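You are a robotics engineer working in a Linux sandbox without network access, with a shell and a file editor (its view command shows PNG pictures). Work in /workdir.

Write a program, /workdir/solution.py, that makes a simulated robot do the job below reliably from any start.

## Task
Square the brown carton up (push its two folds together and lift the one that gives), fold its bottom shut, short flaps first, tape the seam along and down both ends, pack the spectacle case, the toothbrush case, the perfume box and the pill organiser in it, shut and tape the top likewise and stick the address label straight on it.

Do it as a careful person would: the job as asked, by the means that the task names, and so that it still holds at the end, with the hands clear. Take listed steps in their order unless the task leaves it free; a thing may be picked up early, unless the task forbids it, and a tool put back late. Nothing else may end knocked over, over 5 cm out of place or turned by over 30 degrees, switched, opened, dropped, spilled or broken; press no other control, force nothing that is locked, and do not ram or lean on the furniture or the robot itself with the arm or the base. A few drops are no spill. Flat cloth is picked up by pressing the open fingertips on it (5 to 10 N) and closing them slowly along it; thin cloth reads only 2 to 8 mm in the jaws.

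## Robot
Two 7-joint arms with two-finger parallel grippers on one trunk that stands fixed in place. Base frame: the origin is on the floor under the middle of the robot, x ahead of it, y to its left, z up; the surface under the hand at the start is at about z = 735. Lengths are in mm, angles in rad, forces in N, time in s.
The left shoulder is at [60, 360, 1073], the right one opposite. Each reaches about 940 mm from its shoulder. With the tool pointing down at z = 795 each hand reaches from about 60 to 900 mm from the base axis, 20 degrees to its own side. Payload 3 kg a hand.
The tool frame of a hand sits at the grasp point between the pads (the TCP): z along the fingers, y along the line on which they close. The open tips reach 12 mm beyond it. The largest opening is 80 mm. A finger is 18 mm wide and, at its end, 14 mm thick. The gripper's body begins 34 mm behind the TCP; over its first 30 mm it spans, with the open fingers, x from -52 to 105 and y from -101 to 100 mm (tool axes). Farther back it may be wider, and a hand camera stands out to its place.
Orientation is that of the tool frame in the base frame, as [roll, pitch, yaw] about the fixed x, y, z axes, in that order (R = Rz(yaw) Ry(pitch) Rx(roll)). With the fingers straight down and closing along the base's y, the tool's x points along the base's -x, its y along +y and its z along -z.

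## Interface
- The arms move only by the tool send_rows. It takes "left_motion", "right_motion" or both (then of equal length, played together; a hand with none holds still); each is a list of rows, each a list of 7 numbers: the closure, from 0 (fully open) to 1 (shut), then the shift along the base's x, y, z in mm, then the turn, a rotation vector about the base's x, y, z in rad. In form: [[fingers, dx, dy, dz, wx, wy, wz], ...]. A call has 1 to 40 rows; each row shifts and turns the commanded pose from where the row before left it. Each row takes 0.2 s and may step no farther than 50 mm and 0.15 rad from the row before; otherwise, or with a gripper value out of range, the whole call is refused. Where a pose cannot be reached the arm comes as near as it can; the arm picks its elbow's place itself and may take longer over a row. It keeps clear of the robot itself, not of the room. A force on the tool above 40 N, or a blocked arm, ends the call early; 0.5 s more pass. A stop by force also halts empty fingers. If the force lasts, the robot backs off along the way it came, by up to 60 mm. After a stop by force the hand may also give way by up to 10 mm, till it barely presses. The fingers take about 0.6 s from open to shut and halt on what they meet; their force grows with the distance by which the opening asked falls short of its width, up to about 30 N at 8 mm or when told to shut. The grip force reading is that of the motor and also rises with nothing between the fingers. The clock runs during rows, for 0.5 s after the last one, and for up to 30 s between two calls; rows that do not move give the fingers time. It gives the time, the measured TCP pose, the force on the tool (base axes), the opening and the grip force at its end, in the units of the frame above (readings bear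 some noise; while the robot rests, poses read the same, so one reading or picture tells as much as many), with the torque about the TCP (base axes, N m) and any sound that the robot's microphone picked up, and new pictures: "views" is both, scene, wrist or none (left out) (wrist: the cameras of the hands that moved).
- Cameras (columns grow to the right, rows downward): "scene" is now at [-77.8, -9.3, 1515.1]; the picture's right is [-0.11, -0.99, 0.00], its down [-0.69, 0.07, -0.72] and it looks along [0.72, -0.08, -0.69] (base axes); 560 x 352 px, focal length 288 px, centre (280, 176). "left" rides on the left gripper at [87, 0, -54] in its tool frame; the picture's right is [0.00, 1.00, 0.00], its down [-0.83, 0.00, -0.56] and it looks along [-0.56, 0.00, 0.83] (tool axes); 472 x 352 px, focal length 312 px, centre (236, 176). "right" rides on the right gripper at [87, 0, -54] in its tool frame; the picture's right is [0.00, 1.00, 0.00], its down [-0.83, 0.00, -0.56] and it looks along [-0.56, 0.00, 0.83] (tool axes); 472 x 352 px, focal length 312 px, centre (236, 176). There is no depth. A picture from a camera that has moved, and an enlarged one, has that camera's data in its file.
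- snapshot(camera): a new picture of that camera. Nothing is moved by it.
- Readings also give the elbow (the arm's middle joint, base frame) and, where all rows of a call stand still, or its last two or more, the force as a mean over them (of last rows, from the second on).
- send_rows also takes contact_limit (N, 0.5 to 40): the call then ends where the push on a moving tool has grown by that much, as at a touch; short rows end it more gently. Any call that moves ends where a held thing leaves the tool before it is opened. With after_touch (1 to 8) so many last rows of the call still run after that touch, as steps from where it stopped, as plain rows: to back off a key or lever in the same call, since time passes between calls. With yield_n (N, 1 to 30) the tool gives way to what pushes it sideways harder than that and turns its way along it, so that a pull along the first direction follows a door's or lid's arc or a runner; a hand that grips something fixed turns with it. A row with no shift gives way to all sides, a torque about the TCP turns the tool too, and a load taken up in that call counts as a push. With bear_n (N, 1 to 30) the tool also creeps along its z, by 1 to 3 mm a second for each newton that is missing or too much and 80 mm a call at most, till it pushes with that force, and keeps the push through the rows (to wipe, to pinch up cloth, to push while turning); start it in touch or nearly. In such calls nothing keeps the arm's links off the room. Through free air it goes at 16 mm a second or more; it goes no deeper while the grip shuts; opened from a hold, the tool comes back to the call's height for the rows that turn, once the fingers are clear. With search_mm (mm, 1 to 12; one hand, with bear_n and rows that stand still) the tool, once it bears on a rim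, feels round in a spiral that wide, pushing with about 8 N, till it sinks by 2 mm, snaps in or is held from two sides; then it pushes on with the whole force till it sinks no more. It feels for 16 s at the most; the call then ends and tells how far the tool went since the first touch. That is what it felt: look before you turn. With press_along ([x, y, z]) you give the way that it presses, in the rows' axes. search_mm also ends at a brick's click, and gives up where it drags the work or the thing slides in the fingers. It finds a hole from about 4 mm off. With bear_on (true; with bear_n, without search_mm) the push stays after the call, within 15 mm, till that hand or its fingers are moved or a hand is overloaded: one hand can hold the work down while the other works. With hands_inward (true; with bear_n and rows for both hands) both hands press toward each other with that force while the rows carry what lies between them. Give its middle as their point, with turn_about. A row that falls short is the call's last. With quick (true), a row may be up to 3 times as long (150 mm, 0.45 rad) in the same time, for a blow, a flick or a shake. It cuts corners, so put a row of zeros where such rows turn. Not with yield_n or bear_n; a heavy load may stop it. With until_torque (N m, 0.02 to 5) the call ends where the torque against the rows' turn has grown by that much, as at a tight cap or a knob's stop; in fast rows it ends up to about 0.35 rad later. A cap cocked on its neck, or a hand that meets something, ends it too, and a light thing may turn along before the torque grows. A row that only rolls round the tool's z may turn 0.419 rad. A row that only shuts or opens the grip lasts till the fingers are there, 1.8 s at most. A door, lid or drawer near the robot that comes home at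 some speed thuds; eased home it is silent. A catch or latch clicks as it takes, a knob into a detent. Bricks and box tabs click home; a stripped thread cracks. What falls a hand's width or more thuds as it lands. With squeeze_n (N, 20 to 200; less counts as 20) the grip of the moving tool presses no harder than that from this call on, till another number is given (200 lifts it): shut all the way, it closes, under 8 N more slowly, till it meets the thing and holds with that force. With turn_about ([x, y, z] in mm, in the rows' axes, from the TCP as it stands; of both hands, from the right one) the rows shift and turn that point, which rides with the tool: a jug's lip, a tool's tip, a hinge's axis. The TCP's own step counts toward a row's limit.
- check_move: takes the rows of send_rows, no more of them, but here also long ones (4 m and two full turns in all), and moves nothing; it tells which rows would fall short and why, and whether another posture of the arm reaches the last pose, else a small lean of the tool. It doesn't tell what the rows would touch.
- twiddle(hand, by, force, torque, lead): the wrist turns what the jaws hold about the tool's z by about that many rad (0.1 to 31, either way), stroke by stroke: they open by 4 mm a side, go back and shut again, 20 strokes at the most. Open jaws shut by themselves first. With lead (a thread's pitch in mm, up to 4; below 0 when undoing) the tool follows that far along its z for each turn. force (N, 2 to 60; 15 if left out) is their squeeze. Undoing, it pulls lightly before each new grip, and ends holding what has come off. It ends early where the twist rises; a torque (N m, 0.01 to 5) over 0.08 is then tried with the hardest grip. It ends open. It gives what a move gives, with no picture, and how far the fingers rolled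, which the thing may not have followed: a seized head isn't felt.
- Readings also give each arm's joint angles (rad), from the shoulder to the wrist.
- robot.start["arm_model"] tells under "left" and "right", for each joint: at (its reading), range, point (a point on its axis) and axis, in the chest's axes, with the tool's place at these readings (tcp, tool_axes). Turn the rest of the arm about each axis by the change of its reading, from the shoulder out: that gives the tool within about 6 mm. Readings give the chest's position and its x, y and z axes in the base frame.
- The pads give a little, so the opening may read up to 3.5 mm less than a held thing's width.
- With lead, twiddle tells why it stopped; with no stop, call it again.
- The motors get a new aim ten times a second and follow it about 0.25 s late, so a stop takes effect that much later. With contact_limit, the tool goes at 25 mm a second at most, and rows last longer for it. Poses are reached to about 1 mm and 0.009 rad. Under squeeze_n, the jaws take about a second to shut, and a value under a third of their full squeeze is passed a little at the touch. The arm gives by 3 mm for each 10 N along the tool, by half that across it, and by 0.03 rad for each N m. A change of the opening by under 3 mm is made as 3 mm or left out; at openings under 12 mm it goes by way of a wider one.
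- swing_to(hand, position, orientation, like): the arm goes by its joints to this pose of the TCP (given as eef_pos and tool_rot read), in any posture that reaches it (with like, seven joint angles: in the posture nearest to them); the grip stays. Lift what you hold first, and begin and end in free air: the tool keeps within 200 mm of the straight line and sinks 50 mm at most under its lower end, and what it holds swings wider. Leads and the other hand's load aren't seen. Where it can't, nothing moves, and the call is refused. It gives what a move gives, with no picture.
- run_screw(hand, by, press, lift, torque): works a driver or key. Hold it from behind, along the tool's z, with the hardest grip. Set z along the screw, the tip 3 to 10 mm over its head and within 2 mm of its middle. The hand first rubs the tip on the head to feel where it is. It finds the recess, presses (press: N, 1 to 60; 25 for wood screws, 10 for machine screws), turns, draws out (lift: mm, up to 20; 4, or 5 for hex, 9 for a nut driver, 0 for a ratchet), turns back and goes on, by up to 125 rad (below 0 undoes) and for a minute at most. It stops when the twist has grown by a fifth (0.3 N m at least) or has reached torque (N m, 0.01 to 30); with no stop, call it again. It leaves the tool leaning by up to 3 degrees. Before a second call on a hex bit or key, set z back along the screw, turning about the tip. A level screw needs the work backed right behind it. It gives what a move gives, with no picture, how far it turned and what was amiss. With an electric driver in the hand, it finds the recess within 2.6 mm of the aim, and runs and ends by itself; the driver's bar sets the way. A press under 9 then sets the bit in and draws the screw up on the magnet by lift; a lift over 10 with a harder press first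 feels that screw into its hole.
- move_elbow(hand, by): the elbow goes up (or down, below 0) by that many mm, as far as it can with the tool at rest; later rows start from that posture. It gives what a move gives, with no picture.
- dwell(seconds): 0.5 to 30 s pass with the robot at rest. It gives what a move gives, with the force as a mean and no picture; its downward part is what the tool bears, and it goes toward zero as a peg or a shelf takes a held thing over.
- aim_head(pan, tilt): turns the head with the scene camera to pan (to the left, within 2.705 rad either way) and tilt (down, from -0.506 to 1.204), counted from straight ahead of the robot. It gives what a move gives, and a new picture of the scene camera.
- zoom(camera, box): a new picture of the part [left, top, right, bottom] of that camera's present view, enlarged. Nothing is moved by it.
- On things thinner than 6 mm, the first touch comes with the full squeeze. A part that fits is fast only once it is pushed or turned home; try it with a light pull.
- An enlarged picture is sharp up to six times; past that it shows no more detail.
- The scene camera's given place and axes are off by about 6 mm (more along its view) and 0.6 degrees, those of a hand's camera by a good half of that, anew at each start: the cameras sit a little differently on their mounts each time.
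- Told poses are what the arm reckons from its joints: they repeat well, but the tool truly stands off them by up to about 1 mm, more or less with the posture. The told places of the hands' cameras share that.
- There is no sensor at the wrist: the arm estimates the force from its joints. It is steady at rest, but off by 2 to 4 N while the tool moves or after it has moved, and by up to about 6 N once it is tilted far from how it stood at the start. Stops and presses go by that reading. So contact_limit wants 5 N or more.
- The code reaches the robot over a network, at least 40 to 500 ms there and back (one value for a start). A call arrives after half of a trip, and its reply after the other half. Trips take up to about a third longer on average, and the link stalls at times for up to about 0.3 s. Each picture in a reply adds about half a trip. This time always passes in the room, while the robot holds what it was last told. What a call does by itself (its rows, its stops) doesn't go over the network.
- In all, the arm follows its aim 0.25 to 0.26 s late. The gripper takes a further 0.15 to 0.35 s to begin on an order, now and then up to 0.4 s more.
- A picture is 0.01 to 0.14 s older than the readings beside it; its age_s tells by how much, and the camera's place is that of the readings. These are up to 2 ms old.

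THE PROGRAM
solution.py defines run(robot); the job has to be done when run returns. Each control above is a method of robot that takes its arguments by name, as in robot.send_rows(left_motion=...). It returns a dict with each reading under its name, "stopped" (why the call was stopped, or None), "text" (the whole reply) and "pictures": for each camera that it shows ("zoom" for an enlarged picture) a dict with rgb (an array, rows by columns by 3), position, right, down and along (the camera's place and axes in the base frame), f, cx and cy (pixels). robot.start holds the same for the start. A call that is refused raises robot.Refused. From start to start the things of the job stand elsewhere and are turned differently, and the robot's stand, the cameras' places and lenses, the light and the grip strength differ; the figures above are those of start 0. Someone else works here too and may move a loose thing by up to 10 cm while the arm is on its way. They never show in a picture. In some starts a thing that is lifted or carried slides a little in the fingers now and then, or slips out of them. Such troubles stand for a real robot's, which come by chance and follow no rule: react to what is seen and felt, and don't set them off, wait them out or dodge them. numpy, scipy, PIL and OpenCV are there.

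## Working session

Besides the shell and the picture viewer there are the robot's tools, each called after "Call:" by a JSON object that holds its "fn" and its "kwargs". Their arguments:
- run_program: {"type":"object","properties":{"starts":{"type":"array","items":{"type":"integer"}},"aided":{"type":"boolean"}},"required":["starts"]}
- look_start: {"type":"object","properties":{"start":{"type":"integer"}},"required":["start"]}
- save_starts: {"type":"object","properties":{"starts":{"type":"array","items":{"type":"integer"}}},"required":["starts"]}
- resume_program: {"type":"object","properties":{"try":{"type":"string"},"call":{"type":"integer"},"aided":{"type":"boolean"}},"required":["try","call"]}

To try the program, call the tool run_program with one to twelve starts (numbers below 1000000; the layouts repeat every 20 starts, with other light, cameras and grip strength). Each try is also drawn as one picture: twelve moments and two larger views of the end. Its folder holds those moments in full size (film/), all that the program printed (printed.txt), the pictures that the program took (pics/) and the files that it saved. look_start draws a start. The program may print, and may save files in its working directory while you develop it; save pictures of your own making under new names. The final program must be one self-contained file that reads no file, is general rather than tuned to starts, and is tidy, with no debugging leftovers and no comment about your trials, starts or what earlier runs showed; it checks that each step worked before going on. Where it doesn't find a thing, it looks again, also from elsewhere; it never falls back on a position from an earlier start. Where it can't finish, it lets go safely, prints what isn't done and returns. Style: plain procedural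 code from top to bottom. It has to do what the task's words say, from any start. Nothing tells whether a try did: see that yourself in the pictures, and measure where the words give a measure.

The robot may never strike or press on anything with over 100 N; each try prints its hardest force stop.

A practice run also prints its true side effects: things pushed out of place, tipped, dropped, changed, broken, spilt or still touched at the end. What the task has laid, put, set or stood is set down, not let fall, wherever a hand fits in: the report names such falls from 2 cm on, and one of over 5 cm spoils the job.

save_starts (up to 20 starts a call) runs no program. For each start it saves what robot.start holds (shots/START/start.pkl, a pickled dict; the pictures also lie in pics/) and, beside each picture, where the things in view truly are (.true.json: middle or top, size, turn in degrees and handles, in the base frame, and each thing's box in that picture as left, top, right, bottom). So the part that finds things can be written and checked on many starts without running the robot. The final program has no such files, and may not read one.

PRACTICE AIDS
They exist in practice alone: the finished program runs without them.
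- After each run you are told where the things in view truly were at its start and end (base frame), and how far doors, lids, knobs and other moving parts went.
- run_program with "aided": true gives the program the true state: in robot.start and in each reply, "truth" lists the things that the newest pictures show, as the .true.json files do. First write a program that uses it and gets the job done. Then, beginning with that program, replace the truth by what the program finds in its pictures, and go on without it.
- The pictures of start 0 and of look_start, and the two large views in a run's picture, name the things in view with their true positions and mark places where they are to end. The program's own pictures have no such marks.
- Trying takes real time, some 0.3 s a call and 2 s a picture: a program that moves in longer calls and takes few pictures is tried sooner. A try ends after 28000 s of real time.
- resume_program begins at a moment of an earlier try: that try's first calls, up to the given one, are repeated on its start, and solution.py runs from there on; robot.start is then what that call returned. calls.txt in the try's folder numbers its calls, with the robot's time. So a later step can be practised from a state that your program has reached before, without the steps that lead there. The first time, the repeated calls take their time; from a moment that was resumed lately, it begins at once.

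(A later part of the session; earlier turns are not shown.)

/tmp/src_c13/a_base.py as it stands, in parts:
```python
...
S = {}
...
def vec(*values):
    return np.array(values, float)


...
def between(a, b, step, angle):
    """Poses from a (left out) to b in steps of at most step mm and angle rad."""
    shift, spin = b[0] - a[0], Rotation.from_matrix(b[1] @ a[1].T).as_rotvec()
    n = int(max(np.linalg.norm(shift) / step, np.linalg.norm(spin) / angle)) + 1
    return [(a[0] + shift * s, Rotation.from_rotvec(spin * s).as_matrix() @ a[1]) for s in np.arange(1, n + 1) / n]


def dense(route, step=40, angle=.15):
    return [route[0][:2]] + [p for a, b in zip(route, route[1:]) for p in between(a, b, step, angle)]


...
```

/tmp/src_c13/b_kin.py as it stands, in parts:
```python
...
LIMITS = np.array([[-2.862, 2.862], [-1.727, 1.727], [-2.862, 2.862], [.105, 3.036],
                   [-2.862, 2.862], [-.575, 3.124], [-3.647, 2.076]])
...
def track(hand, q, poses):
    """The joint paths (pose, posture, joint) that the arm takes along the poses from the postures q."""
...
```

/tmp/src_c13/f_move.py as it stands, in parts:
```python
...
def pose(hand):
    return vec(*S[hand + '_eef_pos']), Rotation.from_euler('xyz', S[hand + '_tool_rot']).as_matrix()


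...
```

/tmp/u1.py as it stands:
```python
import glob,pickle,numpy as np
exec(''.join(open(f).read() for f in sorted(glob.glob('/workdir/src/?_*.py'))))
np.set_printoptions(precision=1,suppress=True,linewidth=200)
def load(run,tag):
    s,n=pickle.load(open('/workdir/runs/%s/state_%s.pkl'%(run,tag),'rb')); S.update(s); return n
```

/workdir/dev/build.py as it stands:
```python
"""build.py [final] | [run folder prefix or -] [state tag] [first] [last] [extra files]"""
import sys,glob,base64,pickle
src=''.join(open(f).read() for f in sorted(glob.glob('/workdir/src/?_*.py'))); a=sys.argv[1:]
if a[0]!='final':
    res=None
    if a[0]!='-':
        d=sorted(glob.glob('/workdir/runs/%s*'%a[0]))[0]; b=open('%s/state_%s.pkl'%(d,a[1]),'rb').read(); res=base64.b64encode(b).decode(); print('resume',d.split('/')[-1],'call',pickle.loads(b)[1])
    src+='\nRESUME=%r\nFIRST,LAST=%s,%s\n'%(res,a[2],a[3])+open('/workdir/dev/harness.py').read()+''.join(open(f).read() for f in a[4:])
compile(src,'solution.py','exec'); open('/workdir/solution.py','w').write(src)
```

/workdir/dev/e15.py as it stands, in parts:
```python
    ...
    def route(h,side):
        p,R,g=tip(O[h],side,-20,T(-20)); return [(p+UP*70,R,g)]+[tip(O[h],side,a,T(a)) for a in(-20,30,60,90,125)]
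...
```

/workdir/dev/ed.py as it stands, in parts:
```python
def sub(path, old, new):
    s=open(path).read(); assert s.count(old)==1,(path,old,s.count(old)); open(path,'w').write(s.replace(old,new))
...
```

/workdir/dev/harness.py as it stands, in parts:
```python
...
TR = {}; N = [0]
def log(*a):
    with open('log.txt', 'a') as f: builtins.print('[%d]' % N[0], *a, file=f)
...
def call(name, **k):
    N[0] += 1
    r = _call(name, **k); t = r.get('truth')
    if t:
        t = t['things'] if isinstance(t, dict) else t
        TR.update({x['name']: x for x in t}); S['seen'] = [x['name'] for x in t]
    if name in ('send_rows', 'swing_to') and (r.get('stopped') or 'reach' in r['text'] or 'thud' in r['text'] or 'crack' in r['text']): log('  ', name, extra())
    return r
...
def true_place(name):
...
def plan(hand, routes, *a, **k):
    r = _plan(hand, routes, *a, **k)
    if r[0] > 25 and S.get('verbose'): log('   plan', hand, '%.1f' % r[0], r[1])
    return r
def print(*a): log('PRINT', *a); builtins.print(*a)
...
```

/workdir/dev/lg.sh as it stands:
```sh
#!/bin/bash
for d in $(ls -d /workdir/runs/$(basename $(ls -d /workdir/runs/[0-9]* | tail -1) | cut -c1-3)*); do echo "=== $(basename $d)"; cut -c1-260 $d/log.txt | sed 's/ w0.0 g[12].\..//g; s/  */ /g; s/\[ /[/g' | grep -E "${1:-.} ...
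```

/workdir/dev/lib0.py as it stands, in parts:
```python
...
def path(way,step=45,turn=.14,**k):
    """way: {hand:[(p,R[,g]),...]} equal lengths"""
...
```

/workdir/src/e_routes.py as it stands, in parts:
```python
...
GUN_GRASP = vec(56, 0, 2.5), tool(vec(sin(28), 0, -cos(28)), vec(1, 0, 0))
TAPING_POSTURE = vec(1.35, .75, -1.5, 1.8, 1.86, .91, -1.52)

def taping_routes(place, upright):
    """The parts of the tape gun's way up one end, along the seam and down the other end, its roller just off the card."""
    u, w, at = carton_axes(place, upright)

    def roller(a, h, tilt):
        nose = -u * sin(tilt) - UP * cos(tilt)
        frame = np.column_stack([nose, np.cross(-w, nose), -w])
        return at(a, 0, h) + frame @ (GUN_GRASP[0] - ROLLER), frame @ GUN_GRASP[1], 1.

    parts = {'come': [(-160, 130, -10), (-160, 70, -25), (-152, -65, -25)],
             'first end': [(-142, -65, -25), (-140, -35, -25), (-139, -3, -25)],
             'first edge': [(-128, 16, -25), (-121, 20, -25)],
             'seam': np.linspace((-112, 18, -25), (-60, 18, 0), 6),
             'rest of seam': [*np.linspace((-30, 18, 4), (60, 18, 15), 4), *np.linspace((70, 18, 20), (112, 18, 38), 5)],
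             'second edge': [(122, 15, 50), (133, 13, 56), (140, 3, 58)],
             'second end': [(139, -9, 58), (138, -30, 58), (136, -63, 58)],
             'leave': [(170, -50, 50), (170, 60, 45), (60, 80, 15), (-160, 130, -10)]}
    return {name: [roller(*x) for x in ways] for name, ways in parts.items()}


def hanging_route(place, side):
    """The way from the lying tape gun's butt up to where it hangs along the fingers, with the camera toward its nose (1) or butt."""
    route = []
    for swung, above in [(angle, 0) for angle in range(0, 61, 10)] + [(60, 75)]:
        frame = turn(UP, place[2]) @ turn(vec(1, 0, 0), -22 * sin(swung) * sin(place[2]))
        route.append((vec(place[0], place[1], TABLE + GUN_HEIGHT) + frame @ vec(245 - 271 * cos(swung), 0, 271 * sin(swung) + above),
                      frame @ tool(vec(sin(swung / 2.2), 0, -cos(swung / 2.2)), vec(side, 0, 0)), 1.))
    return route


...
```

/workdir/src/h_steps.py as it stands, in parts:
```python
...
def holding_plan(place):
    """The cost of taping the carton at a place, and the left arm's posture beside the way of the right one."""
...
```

View /workdir/runs/111_start51/film.png

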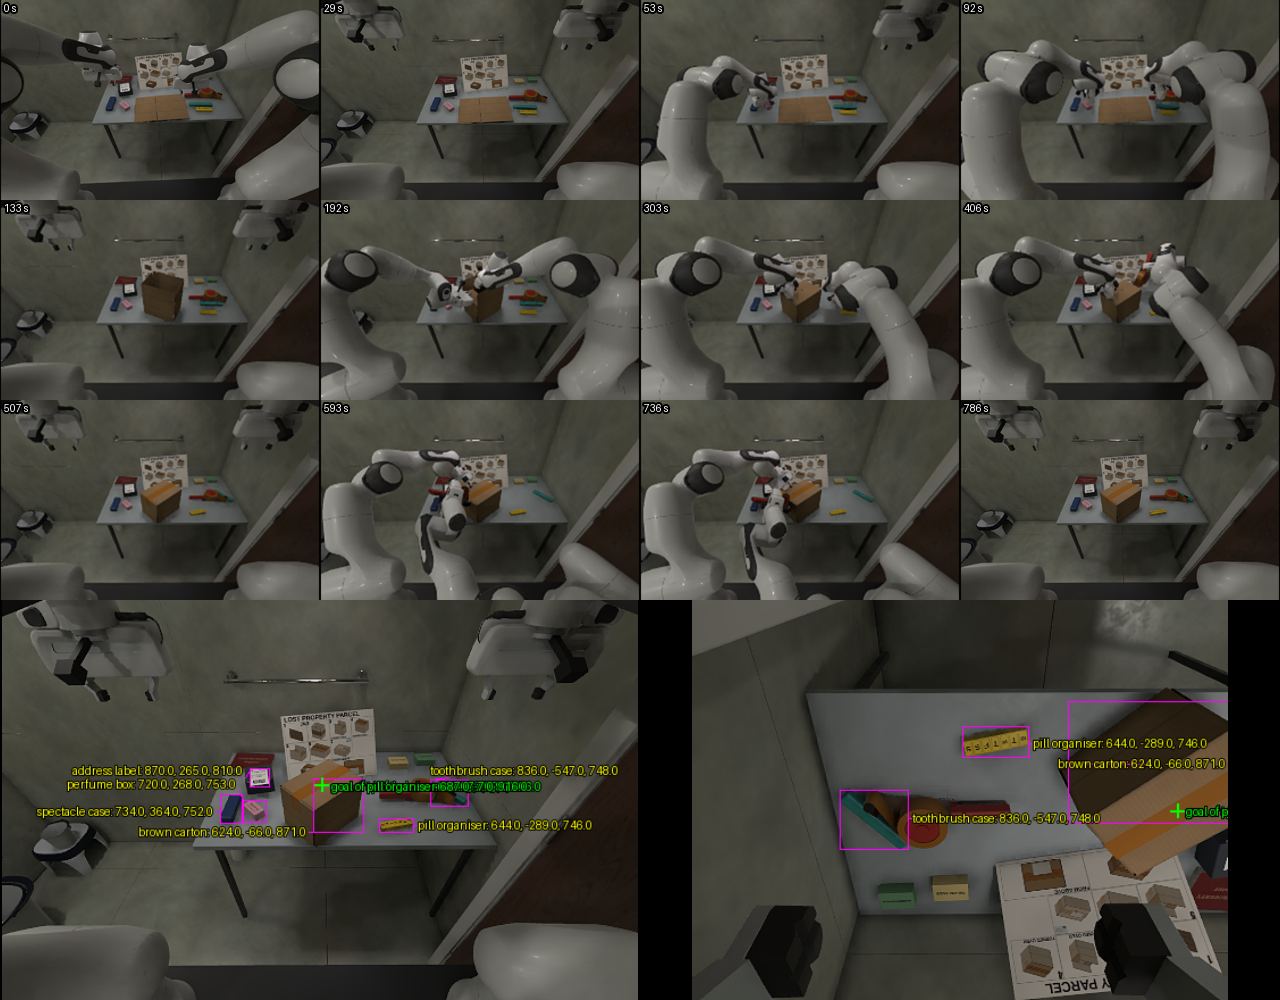

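```bash
cd /workdir; for s in 51 55 56 57 60 61 62 63; do echo "== $s"; grep -E "\] (press [0-9]|taped)" runs/109_start$s/log.txt | awk 'NR%4==3||NR%4==0' | cut -c1-100 | sed 's/\[[0-9][0-9], .*,\( [0-9-]*, [0-9-]*, [0-9-]*\)/\1/'; done
cat > dev/g8.py <<'E'

def tell(tag):
    call('snapshot', camera='scene'); t = TR['red tape gun']; p, R = pose('right'); G = GUN_GRASP[1] @ R.T
    log(tag, 'carton', true_place('carton') - S['place']['carton'], TR['brown carton'].get('tilt'), 'tcp', -G @ (vec(*t['handles'][0]) - p), 'dir', G @ (vec(*t['centre']) - t['handles'][0]), 'w', S['right_width'], 'F', S['right_contact_force'], 'L', S['left_eef_pos'], S['left_contact_force'])
_shift = shift
def shift(hand, by, **k):
    r = _shift(hand, by, **k)
    if hand == 'right' and S.get('beside') and k.get('step') == 3 and abs(by[2]) < .1: tell('press')
    return r
_tr = taping_routes
_go = go
def go(hand, *route, **k):
    if hand == 'right' and S.get('beside') and k.get('step') == 5 and len(route) == 3 and 'angle' in k:
        for w in [route[0]] + [x for a, b in zip(route, route[1:]) for x in between(a, b, 12, 1)]: _go(hand, w, **k); tell('down')
        return False
    r = _go(hand, *route, **k)
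    if hand == 'right' and S.get('beside') and k.get('step') in (5, 6, 12): tell('go%d' % k['step'])
    return r
E
python3 dev/build.py 109_start51 5 5 6 dev/g8.py
```

```text
== 51
[205] press 20.9 in 7 [0.8, 2.0, 3.7, 4.2, 4.8, 4.5] F [-2.5, 2.5, -1.9]
[234] taped True 0.20
[457] press 17.7 in 7 [-0.5, 0.9, 3.8, 3.5, 3.6, 4.0] F [-1.0, 3.4, -2.9]
[485] taped False  76, 75, 7
[532] press 22.1 in 7 [0.4, 1.7, 3.8, 3.1, 4.0, 3.4] F [-1.9, 3.5, -3.1]
[561] taped True 0.40
== 55
[181] press 15.7 in 5 [4.1, 3.9, 7.5, 9.0, 9.9] F [-2.1, 4.6, -4.7]
[209] taped True 0.28
[431] press 15.7 in 5 [1.3, 1.0, 4.2, 6.5, 7.1] F [-2.9, 5.9, -4.8]
[459] taped True 0.49
== 56
[151] press 11.5 in 5 [-0.8, 1.5, 4.3, 4.4, 4.6] F [0.0, 5.4, -2.9]
[179] taped True 0.24
[377] press 13.1 in 4 [0.7, 1.5, 4.7, 6.2] F [0.3, 5.9, -2.9]
[405] taped True 0.40
== 57
[168] press 13.8 in 5 [1.5, 2.2, 5.7, 6.7, 7.2] F [-2.6, 5.4, -6.5]
[196] taped True 0.21
[415] press 14.3 in 5 [0.9, 1.2, 5.2, 6.1, 6.8] F [-3.1, 7.2, -7.4]
[443] taped True 0.34
== 60
[222] press 11.6 in 3 [1.1, 1.5, 6.5] F [-2.0, 5.9, -5.9]
[272] taped True  74, 77, 76
[474] press 13.8 in 5 [0.4, 0.1, 5.3, 5.7, 6.3] F [-0.6, 7.4, -6.9]
[502] taped True 0.35
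== 61
[167] press 13.3 in 5 [1.6, 2.1, 6.7, 6.9, 7.1] F [-2.2, 3.3, -3.9]
[195] taped True 0.22
[394] press 15.6 in 5 [0.7, 1.8, 3.3, 5.5, 6.3] F [-2.4, 2.6, -3.2]
[422] taped True 0.34
== 62
[183] press 10.5 in 4 [0.1, 3.3, 4.4, 5.4] F [-3.0, 4.6, -1.5]
[211] taped True 0.21
[430] press 13.3 in 6 [-1.0, 1.0, 3.7, 3.7, 4.2, 4.6] F [-1.7, 3.7, -1.9]
[458] taped True 0.39
== 63
[169] press 14.5 in 5 [0.6, 0.6, 4.9, 5.8, 6.5] F [0.1, 4.8, -3.9]
[197] taped True 0.22
[407] press 12.5 in 4 [-0.1, 0.9, 4.5, 5.2] F [0.0, 4.7, -3.3]
[435] taped True 0.34
resume 109_start51 call 159
```

Call:
{"fn": "resume_program", "kwargs": {"try": "109_start51", "call": 159, "aided": true}}

```text
start 51: the program ran to its end; ended at 403 s after 92 calls; force stops 0; side effects: none; picture: runs/112_start51/film.png
truly, at the start (base frame, mm): brown carton middle [681.0, 51.0, 737.0], turned -87.0 degrees; spectacle case middle [734.0, 364.0, 752.0], turned 178.0 degrees; brown carton inside top [637.0, 49.0, 823.0], turned -87.0 degrees; toothbrush case middle [699.0, -358.0, 748.0], turned -94.0 degrees; perfume box middle [700.0, 249.0, 753.0], turned -137.0 degrees; pill organiser middle [641.0, -369.0, 746.0], turned -93.0 degrees; address label middle [870.0, 265.0, 810.0], turned -78.0 degrees; brown carton back bottom flap middle [597.0, -124.0, 747.0], turned to 0.0 degrees (shut 90.0, open 0.0); brown carton back wall middle [691.0, -118.0, 747.0], turned to 178.0 degrees (shut 90.0, open 0.0); brown carton back top flap middle [785.0, -113.0, 747.0], turned to 0.0 degrees (shut 90.0, open 0.0); brown carton front bottom flap middle [588.0, 46.0, 737.0], turned to 0.0 degrees (shut 90.0, open 0.0); brown carton left bottom flap middle [589.0, 81.0, 744.0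], turned to 0.0 degrees (shut 90.0, open 0.0); brown carton left wall middle [679.0, 86.0, 744.0], turned to 2.0 degrees (shut 90.0, open 0.0); brown carton left top flap middle [769.0, 92.0, 744.0], turned to 0.0 degrees (shut 90.0, open 0.0); red tape gun middle [817.0, -394.0, 764.0], turned -89.0 degrees; label feeder middle [895.0, 270.0, 772.0], turned -78.0 degrees
truly, at the end (base frame, mm): brown carton middle [625.0, -67.0, 871.0], turned -47.0 degrees; spectacle case middle [734.0, 364.0, 752.0], turned 178.0 degrees; brown carton inside top [688.0, -8.0, 916.0], turned -47.0 degrees; toothbrush case middle [695.0, -378.0, 748.0], turned -93.0 degrees; perfume box middle [720.0, 268.0, 753.0], turned -137.0 degrees; pill organiser middle [633.0, -368.0, 746.0], turned -92.0 degrees; address label middle [870.0, 265.0, 810.0], turned -78.0 degrees
truly, parts that move: brown carton back bottom flap turns from 90 (shut) to 0 (open) degrees: 0 at the start, -0.5 to 90.3 on the way, 90.3 at the end; brown carton back wall turns from 90 (shut) to 0 (open) degrees: 178 at the start, 50.8 to 178 on the way, 90.1 at the end; brown carton back top flap turns from 90 (shut) to 0 (open) degrees: 0 at the start, -0.1 to 2.9 on the way, 1.6 at the end; brown carton front bottom flap turns from 90 (shut) to 0 (open) degrees: 0 at the start, -1.4 to 90.3 on the way, 90.2 at the end; brown carton left bottom flap turns from 90 (shut) to 0 (open) degrees: 0 at the start, 0 to 99.1 on the way, 90 at the end; brown carton left wall turns from 90 (shut) to 0 (open) degrees: 2 at the start, 2 to 129.2 on the way, 89.9 at the end; brown carton left top flap turns from 90 (shut) to 0 (open) degrees: 0 at the start, 0 to 0 on the way, -0 at the end; brown carton front top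 flap turns from 90 (shut) to 0 (open) degrees: 0 at the start, -0.2 to 1.8 on the way, -0.2 at the end
```

```bash
cd /workdir; dev/lg.sh 'carton \[.*tcp|press|taped|FAIL'
```

```text
=== 112_start51
[183] press 12.5 in 4 [-1.1, -0.6, 3.9, 4.7] F [3.7, -5.1, -1.0]
[189] press 10.1 in 4 [2.3, 2.2, 4.2, 5.7] F [-0.2, -1.3, 5.8]
[195] go12 carton [1.1 0.2 -180.4] 90 tcp [54.9 0.7 3.6] dir [93.2 18.4 0.2] w 22.1 F [2.2, -2.6, 5.1] L [693.3, 85.5, 938.3] [-3.7, 2.3, 17.9]
[197] go6 carton [1.1 0.2 -180.4] 90 tcp [55. -0.2 2.7] dir [93.4 17.7 -0.2] w 22.1 F [1.3, -2.1, -2.3] L [693.4, 85.5, 938.3] [-4.5, 3.3, 18.7]
[199] go5 carton [1.1 0.2 -180.4] 90 tcp [54.4 0. 4. ] dir [92.8 17.4 0.4] w 22.1 F [1.6, -2.0, -2.9] L [693.4, 85.5, 938.3] [-4.4, 2.8, 19.0]
[201] press carton [1.1 0.2 -180.4] 90 tcp [55.8 0.3 3.7] dir [93.4 17.7 -0.1] w 22.1 F [-1.0, -1.5, -2.2] L [693.4, 85.5, 938.3] [-4.1, 2.8, 18.8]
[203] press carton [1.1 0.2 -180.4] 90 tcp [55.2 -1.6 3.2] dir [94.2 14.6 -0. ] w 22.1 F [-1.8, 1.9, -3.7] L [694.0, 85.2, 938.6] [-1.6, 1.6, 17.7]
[205] press carton [1.1 0.2 -180.4] 90 tcp [54.4 -3.4 3.7] dir [94.1 12.3 0.2] w 22.7 F [-2.8, 1.2, -2.9] L [694.0, 85.2, 938.5] [-1.9, 1.3, 17.8]
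[207] press carton [1.1 0.2 -180.4] 90 tcp [54.1 -4.5 3.8] dir [94.6 10.5 0.9] w 23.5 F [-2.4, 2.6, -2.6] L [694.0, 85.2, 938.5] [-1.5, 1.1, 18.1]
[209] press carton [1.1 0.2 -180.4] 90 tcp [54.1 -5.5 4.7] dir [95.1 8.5 1.8] w 23.8 F [-2.4, 1.3, -2.8] L [694.0, 85.2, 938.5] [-1.3, 1.4, 17.9]
[211] press carton [1.1 0.2 -180.4] 90 tcp [53.6 -6.7 3.9] dir [95. 6.1 1.9] w 24.4 F [-3.1, 1.5, -1.6] L [694.0, 85.2, 938.5] [-1.6, 1.4, 18.0]
[211] press 25.2 in 14 [2.8, 2.5, 5.3, 4.9, 5.9, 5.9] F [-3.1, 1.5, -1.6]
[213] down carton [1.1 0.2 -180.4] 90 tcp [53.7 -6.5 3.9] dir [95. 6.1 1.9] w 24.4 F [-3.1, 1.6, -1.6] L [694.0, 85.1, 938.5] [-1.4, 1.2, 17.9]
[215] down carton [2.1 0.2 -180.4] 90 tcp [53.8 -6.7 4.6] dir [95. 6. 3.1] w 24.4 F [-1.4, 1.4, -1.3] L [694.0, 85.1, 938.5] [-1.3, 1.3, 18.3]
[217] down carton [2.1 0.2 -180.4] 90 tcp [53.3 -6.8 4.4] dir [94.4 5.5 2.5] w 24.6 F [-0.2, 0.9, -1.9] L [694.0, 85.1, 938.5] [-1.2, 1.3, 17.8]
[219] down carton [2.1 0.2 -180.4] 90 tcp [53.8 -7.6 4.8] dir [95.6 5.1 3.2] w 24.6 F [-0.6, 1.1, -1.8] L [694.0, 85.1, 938.5] [-1.3, 1.3, 18.1]
[221] down carton [2.1 0.2 -180.4] 90 tcp [53.1 -7.7 5.3] dir [95. 4.8 3.9] w 24.6 F [-1.9, 1.6, -2.7] L [694.0, 85.1, 938.5] [-1.4, 1.3, 18.2]
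[223] down carton [2.1 0.2 -180.4] 90 tcp [52.5 -8.2 5.2] dir [94.4 3.1 3.9] w 24.9 F [-2.8, 1.6, -1.4] L [694.1, 85.1, 938.5] [-1.3, 1.2, 17.6]
[251] taped True 0.21
```

```bash
cd /workdir; cat > /tmp/u7.py <<'E'
exec(open('/tmp/u1.py').read())
src=open('/workdir/src/e_routes.py').read(); src=src[src.index('def taping_routes'):src.index('def hanging_route')]
for s in (51,55,56,57,60,61,62,63):
  for tag in (5,13):
    load('109_start%d'%s,tag); place=S['place']['carton']; o=[]
    for t in (58,64,68,72):
        exec(src.replace('3, 58)','3, %d)'%(58+(t-58)/2)).replace(', 58)',', %d)'%t))
        poses=dense([w for ws in taping_routes(place,S['upright']).values() for w in ws])
        c,q,_=plan('right',[poses],like=TAPING_POSTURE); path=track('right',q,poses)[:,0]
        m=np.minimum(path-LIMITS[:,0],LIMITS[:,1]-path); 
        o.append('%.1f m%.2f j%d q4 %.2f h%.1f'%(c,m.min(),m.min(0).argmin()+1,path[:,3].min(),holding_plan(place)[0]))
    print(s,tag,place,' | '.join(o))
E
python3 /tmp/u7.py
```

```text
51 5 [686.4  -8.  133.4] 9.1 m0.13 j2 q4 1.34 h10.0 | 9.4 m0.12 j2 q4 1.34 h10.2 | 8.8 m0.14 j2 q4 1.34 h9.5 | 35.3 m-0.23 j2 q4 1.36 h14.0
51 13 [686.4 -28.3 128.7] 11.0 m0.19 j2 q4 1.55 h12.5 | 18.9 m0.18 j6 q4 1.53 h20.7 | 23.7 m-0.00 j6 q4 1.50 h28.5 | 41.4 m0.02 j6 q4 1.40 h42.8
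55 5 [731.7 -15.7 132.7] 11.3 m0.24 j6 q4 1.05 h12.9 | 11.7 m0.22 j2 q4 1.05 h13.4 | 12.1 m0.20 j2 q4 1.05 h13.8 | 12.5 m0.19 j2 q4 1.05 h13.5
55 13 [716.5 -68.7 126.9] 15.3 m0.08 j2 q4 1.45 h19.0 | 17.8 m0.10 j2 q4 1.45 h22.4 | 19.6 m0.12 j2 q4 1.45 h23.6 | 33.8 m0.07 j6 q4 1.45 h37.2
56 5 [683.8 -13.2 131.9] 6.2 m0.20 j6 q4 1.39 h6.3 | 6.2 m0.20 j6 q4 1.39 h7.5 | 6.3 m0.20 j6 q4 1.39 h7.5 | 6.3 m0.20 j6 q4 1.39 h7.6
56 13 [683.5 -27.3 129.9] 10.5 m0.11 j2 q4 1.54 h11.5 | 20.2 m0.15 j2 q4 1.53 h21.7 | 26.9 m0.15 j2 q4 1.53 h28.5 | 37.9 m0.09 j6 q4 1.46 h39.3
57 5 [684.5 -13.6 133.3] 5.6 m0.27 j6 q4 1.35 h6.5 | 5.7 m0.26 j2 q4 1.35 h6.8 | 6.0 m0.24 j2 q4 1.35 h7.2 | 6.4 m0.22 j2 q4 1.35 h7.5
57 13 [687.8 -33.2 129.4] 10.9 m0.10 j2 q4 1.53 h12.0 | 14.0 m0.15 j6 q4 1.53 h22.3 | 27.5 m0.15 j2 q4 1.52 h29.3 | 38.1 m0.10 j6 q4 1.46 h39.6
60 5 [683.3 -83.6 129.8] 4.9 m0.23 j2 q4 1.46 h6.1 | 5.6 m0.20 j2 q4 1.46 h6.8 | 6.2 m0.17 j2 q4 1.46 h7.4 | 6.8 m0.15 j2 q4 1.46 h7.5
60 13 [686.2 -99.2 123.4] 8.1 m0.17 j2 q4 1.69 h10.5 | 10.2 m0.15 j6 q4 1.69 h12.1 | 18.4 m0.05 j6 q4 1.64 h19.0 | 37.7 m-0.03 j6 q4 1.57 h39.7
61 5 [684.2 -11.5 132.8] 5.9 m0.25 j6 q4 1.36 h6.4 | 5.9 m0.25 j6 q4 1.36 h7.1 | 5.9 m0.24 j6 q4 1.36 h7.1 | 6.4 m0.24 j2 q4 1.36 h7.6
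61 13 [683.9 -26.8 130. ] 10.7 m0.10 j2 q4 1.54 h11.7 | 20.4 m0.14 j2 q4 1.53 h21.9 | 27.2 m0.15 j2 q4 1.53 h28.8 | 38.0 m0.09 j6 q4 1.46 h39.4
62 5 [715.3 -62.3 133.8] 15.1 m0.07 j2 q4 1.14 h16.2 | 16.9 m0.04 j2 q4 1.14 h17.9 | 18.1 m0.01 j2 q4 1.14 h19.1 | 19.3 m-0.01 j2 q4 1.14 h19.9
62 13 [686.6 -79.  122.2] 11.0 m0.18 j6 q4 1.53 h19.1 | 21.5 m0.14 j6 q4 1.40 h30.5 | 31.0 m0.00 j6 q4 1.40 h40.1 | 45.2 m0.02 j6 q4 1.27 h53.6
63 5 [686.6  -9.5 133.1] 9.1 m0.13 j2 q4 1.35 h9.9 | 9.1 m0.13 j2 q4 1.35 h10.0 | 8.9 m0.13 j2 q4 1.35 h8.7 | 35.9 m-0.24 j2 q4 1.36 h15.0
63 13 [686.  -27.5 129.8] 10.3 m0.11 j2 q4 1.53 h11.4 | 9.3 m0.15 j6 q4 1.53 h22.2 | 27.7 m0.15 j2 q4 1.51 h29.3 | 38.6 m0.09 j6 q4 1.45 h40.0
```

```bash
cd /workdir; python3 - <<'E'
exec(open('/workdir/dev/ed.py').read())
sub(E_ if 'E_' in globals() else '/workdir/src/e_routes.py',"""[(122, 15, 50), (133, 13, 56), (140, 3, 58)],
             'second end': [(139, -9, 58), (138, -30, 58), (136, -63, 58)],""","""[(122, 15, 50), (133, 13, 58), (140, 3, 64)],
             'second end': [(139, -9, 65), (137, -30, 63), (133, -63, 58)],""")
s=open('/tmp/u7.py').read().replace('(58,64,68,72)','(58,)'); open('/tmp/u7.py','w').write(s)
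E
python3 /tmp/u7.py; python3 dev/build.py 109_start51 5 5 6 dev/g8.py
```

```text
51 5 [686.4  -8.  133.4] 9.2 m0.13 j2 q4 1.34 h9.7
51 13 [686.4 -28.3 128.7] 10.3 m0.16 j6 q4 1.54 h12.0
55 5 [731.7 -15.7 132.7] 11.5 m0.23 j6 q4 1.05 h13.1
55 13 [716.5 -68.7 126.9] 15.5 m0.03 j2 q4 1.45 h18.7
56 5 [683.8 -13.2 131.9] 6.3 m0.20 j6 q4 1.39 h6.3
56 13 [683.5 -27.3 129.9] 12.8 m0.13 j2 q4 1.53 h14.2
57 5 [684.5 -13.6 133.3] 5.6 m0.27 j6 q4 1.35 h6.5
57 13 [687.8 -33.2 129.4] 13.2 m0.13 j2 q4 1.52 h14.7
60 5 [683.3 -83.6 129.8] 5.1 m0.22 j2 q4 1.46 h6.3
60 13 [686.2 -99.2 123.4] 10.5 m0.08 j2 q4 1.69 h10.4
61 5 [684.2 -11.5 132.8] 5.9 m0.24 j6 q4 1.36 h6.4
61 13 [683.9 -26.8 130. ] 13.0 m0.13 j2 q4 1.53 h14.3
62 5 [715.3 -62.3 133.8] 15.6 m0.06 j2 q4 1.14 h16.7
62 13 [686.6 -79.  122.2] 10.5 m0.06 j6 q4 1.48 h19.7
63 5 [686.6  -9.5 133.1] 8.8 m0.14 j2 q4 1.35 h9.6
63 13 [686.  -27.5 129.8] 13.0 m0.13 j2 q4 1.52 h14.5
resume 109_start51 call 159
```

Call:
{"fn": "resume_program", "kwargs": {"try": "109_start51", "call": 159, "aided": true}}

```text
start 51: the program ran to its end; ended at 403 s after 93 calls; force stops 0; side effects: none; picture: runs/113_start51/film.png
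truly, at the start (base frame, mm): brown carton middle [681.0, 51.0, 737.0], turned -87.0 degrees; spectacle case middle [734.0, 364.0, 752.0], turned 178.0 degrees; brown carton inside top [637.0, 49.0, 823.0], turned -87.0 degrees; toothbrush case middle [699.0, -358.0, 748.0], turned -94.0 degrees; perfume box middle [700.0, 249.0, 753.0], turned -137.0 degrees; pill organiser middle [641.0, -369.0, 746.0], turned -93.0 degrees; address label middle [870.0, 265.0, 810.0], turned -78.0 degrees; brown carton back bottom flap middle [597.0, -124.0, 747.0], turned to 0.0 degrees (shut 90.0, open 0.0); brown carton back wall middle [691.0, -118.0, 747.0], turned to 178.0 degrees (shut 90.0, open 0.0); brown carton back top flap middle [785.0, -113.0, 747.0], turned to 0.0 degrees (shut 90.0, open 0.0); brown carton front bottom flap middle [588.0, 46.0, 737.0], turned to 0.0 degrees (shut 90.0, open 0.0); brown carton left bottom flap middle [589.0, 81.0, 744.0], turned to 0.0 degrees (shut 90.0, open 0.0); brown carton left wall middle [679.0, 86.0, 744.0], turned to 2.0 degrees (shut 90.0, open 0.0); brown carton left top flap middle [769.0, 92.0, 744.0], turned to 0.0 degrees (shut 90.0, open 0.0); red tape gun middle [817.0, -394.0, 764.0], turned -89.0 degrees; label feeder middle [895.0, 270.0, 772.0], turned -78.0 degrees
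truly, at the end (base frame, mm): brown carton middle [625.0, -67.0, 871.0], turned -47.0 degrees; spectacle case middle [734.0, 364.0, 752.0], turned 178.0 degrees; brown carton inside top [688.0, -7.0, 916.0], turned -47.0 degrees; toothbrush case middle [695.0, -378.0, 748.0], turned -93.0 degrees; perfume box middle [720.0, 268.0, 753.0], turned -137.0 degrees; pill organiser middle [633.0, -368.0, 746.0], turned -92.0 degrees; address label middle [870.0, 265.0, 810.0], turned -78.0 degrees
truly, parts that move: brown carton back bottom flap turns from 90 (shut) to 0 (open) degrees: 0 at the start, 0 to 90.3 on the way, 90.3 at the end; brown carton back wall turns from 90 (shut) to 0 (open) degrees: 178 at the start, 90 to 178 on the way, 90 at the end; brown carton back top flap turns from 90 (shut) to 0 (open) degrees: 0 at the start, 0 to 1.5 on the way, 1.5 at the end; brown carton front bottom flap turns from 90 (shut) to 0 (open) degrees: 0 at the start, 0 to 90.3 on the way, 90.2 at the end; brown carton left bottom flap turns from 90 (shut) to 0 (open) degrees: 0 at the start, 0 to 90 on the way, 90 at the end; brown carton left wall turns from 90 (shut) to 0 (open) degrees: 2 at the start, 2 to 90 on the way, 90 at the end; brown carton left top flap turns from 90 (shut) to 0 (open) degrees: 0 at the start, 0 to 0 on the way, -0 at the end; brown carton right bottom flap turns from 90 (shut) to 0 (open) degrees: 90 at the start, 90 to 90 on the way, 90 at the end
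```

```bash
cd /workdir; dev/lg.sh 'carton \[.*tcp|press|taped|FAIL'
```

```text
=== 113_start51
[185] press 15.8 in 6 [0.7, 0.9, 4.7, 5.5, 5.8, 6.4] F [4.3, -5.1, -2.8]
[190] press 7.8 in 3 [0.4, 0.6, 4.0] F [1.0, -0.2, 3.7]
[196] go12 carton [1.1 0.2 -180.4] 90 tcp [55.3 0.4 3.1] dir [93.5 17.4 -0.1] w 22.1 F [1.1, -0.7, 5.5] L [693.8, 85.4, 938.4] [-2.2, 1.3, 18.6]
[198] go6 carton [1.1 0.2 -180.4] 90 tcp [54.8 -0.1 2.8] dir [93. 17.1 0.4] w 22.1 F [0.5, -2.7, -3.0] L [693.8, 85.3, 938.5] [-2.3, 1.1, 17.2]
[200] go5 carton [1.1 0.2 -180.4] 90 tcp [55. 0.5 3.4] dir [93.5 16.8 1. ] w 22.1 F [1.1, -1.3, -2.1] L [693.8, 85.3, 938.5] [-2.1, 1.0, 16.8]
[202] press carton [1.1 0.2 -180.4] 90 tcp [55. -0.2 2.8] dir [94.5 16.8 0.4] w 22.1 F [-2.0, 0.3, -2.3] L [693.8, 85.3, 938.5] [-2.0, 0.9, 17.4]
[204] press carton [1.1 -0.8 -180.4] 90 tcp [54.7 -1. 3.4] dir [93.6 15.6 -0.1] w 22.4 F [-0.5, 0.5, -2.2] L [694.0, 84.7, 938.5] [-0.5, 0.2, 17.5]
[206] press carton [1.1 -0.8 -180.4] 90 tcp [54.3 -2.1 3.3] dir [93.8 13.6 0.8] w 22.7 F [-1.9, 1.6, -3.0] L [694.0, 84.7, 938.5] [0.2, -0.8, 16.8]
[208] press carton [1.1 -0.8 -180.4] 90 tcp [54.7 -2.7 3.3] dir [94.2 12.8 0.7] w 23.0 F [-2.6, 1.7, -2.2] L [694.0, 84.7, 938.5] [-0.5, -0.4, 17.3]
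[210] press carton [1.1 -0.8 -180.4] 90 tcp [54.3 -3.8 3.1] dir [95.1 11. 0.7] w 23.2 F [-2.7, 1.6, -1.6] L [694.0, 84.7, 938.5] [0.0, -0.8, 16.9]
[212] press carton [1.1 -0.8 -180.4] 90 tcp [54.2 -4.9 3.9] dir [94.7 8.8 2.2] w 23.5 F [-2.2, 2.6, -0.9] L [694.0, 84.7, 938.5] [-0.1, -0.5, 17.2]
[212] press 18.3 in 14 [0.5, 2.7, 3.2, 4.6, 5.1, 4.5] F [-2.2, 2.6, -0.9]
[214] down carton [1.1 -0.8 -180.4] 90 tcp [54.4 -4.8 3.9] dir [94.7 8.6 2.4] w 23.5 F [-1.9, 2.6, -0.6] L [694.0, 84.7, 938.5] [0.0, -0.5, 17.3]
[216] down carton [1.1 -0.8 -180.4] 90 tcp [53.7 -5.4 3.8] dir [94.8 8. 1.9] w 24.1 F [-3.1, 1.3, -0.3] L [694.1, 84.6, 938.4] [-0.2, -0.9, 17.7]
[218] down carton [1.1 -0.8 -180.4] 90 tcp [53.2 -6.4 4.4] dir [94.8 6.4 3.3] w 24.1 F [-3.4, 1.1, -1.8] L [694.1, 84.6, 938.4] [-0.6, -0.5, 17.7]
[220] down carton [1.1 -0.8 -180.4] 90 tcp [53.4 -6.3 3.9] dir [95.3 6.4 3. ] w 24.4 F [-2.3, 1.1, -2.4] L [694.1, 84.6, 938.4] [-0.2, -1.2, 17.5]
[222] down carton [1.1 -0.8 -180.4] 90 tcp [53.4 -7. 4.3] dir [94.9 5.2 3.6] w 24.4 F [-1.7, 0.4, -0.4] L [694.1, 84.6, 938.4] [-0.1, -0.5, 17.3]
[224] down carton [1.1 -0.8 -180.4] 90 tcp [53.3 -8. 4.9] dir [94.5 4.1 4. ] w 24.6 F [-1.1, 1.0, -2.2] L [694.1, 84.6, 938.4] [-0.2, -0.8, 17.2]
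[252] taped True 0.24
```

```bash
cd /workdir; ls src dev; wc src/*; cat dev/build.py; cat dev/lg.sh
```

```text
dev:
L.py
L2.py
P.py
build.py
c1.py
e1.py
e10.py
e11.py
e12.py
e13.py
e14.py
e15.py
e16.py
e17.py
e18.py
e19.py
e2.py
e20.py
e21.py
e22.py
e23.py
e24.py
e25.py
e26.py
e27.py
e28.py
e29.py
e3.py
e30.py
e31.py
e32.py
e33.py
e34.py
e35.py
e36.py
e37.py
e38.py
e39.py
e4.py
e40.py
e41.py
e42.py
e43.py
e44.py
e5.py
e6.py
e7.py
e8.py
e9.py
ed.py
f.sh
fake.py
g1.py
g10.py
g2.py
g3.py
g4.py
g5.py
g6.py
g7.py
g8.py
g9.py
harness.py
kin.py
last.sh
lay.py
lg.sh
lib0.py
lib1.py
lib2.py
lib3.py
lib4.py
lib5.py
lib6.py
mk.sh
mont.py
r1.py
vt.py

src:
a_base.py
b_kin.py
c_models.py
d_see.py
e_routes.py
f_move.py
g_look.py
h_steps.py
i_label.py
z_run.py
   99   462  3163 src/a_base.py
  113   869  5465 src/b_kin.py
   78   694  4348 src/c_models.py
  199  1334 10276 src/d_see.py
  223  2002 12590 src/e_routes.py
  228  1137  9170 src/f_move.py
  145   922  7080 src/g_look.py
  571  3146 25339 src/h_steps.py
   91   523  3909 src/i_label.py
   27   172  1401 src/z_run.py
 1774 11261 82741 total
"""build.py [final] | [run folder prefix or -] [state tag] [first] [last] [extra files]"""
import sys,glob,base64,pickle
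src=''.join(open(f).read() for f in sorted(glob.glob('/workdir/src/?_*.py'))); a=sys.argv[1:]
if a[0]!='final':
    res=None
    if a[0]!='-':
        d=sorted(glob.glob('/workdir/runs/%s*'%a[0]))[0]; b=open('%s/state_%s.pkl'%(d,a[1]),'rb').read(); res=base64.b64encode(b).decode(); print('resume',d.split('/')[-1],'call',pickle.loads(b)[1])
    src+='\nRESUME=%r\nFIRST,LAST=%s,%s\n'%(res,a[2],a[3])+open('/workdir/dev/harness.py').read()+''.join(open(f).read() for f in a[4:])
compile(src,'solution.py','exec'); open('/workdir/solution.py','w').write(src)
#!/bin/bash
for d in $(ls -d /workdir/runs/$(basename $(ls -d /workdir/runs/[0-9]* | tail -1) | cut -c1-3)*); do echo "=== $(basename $d)"; cut -c1-260 $d/log.txt | sed 's/ w0.0 g[12].\..//g; s/  */ /g; s/\[ /[/g' | grep -E "${1:-.}"; grep -A12 Traceback $d/printed.txt | tail -6; done
```

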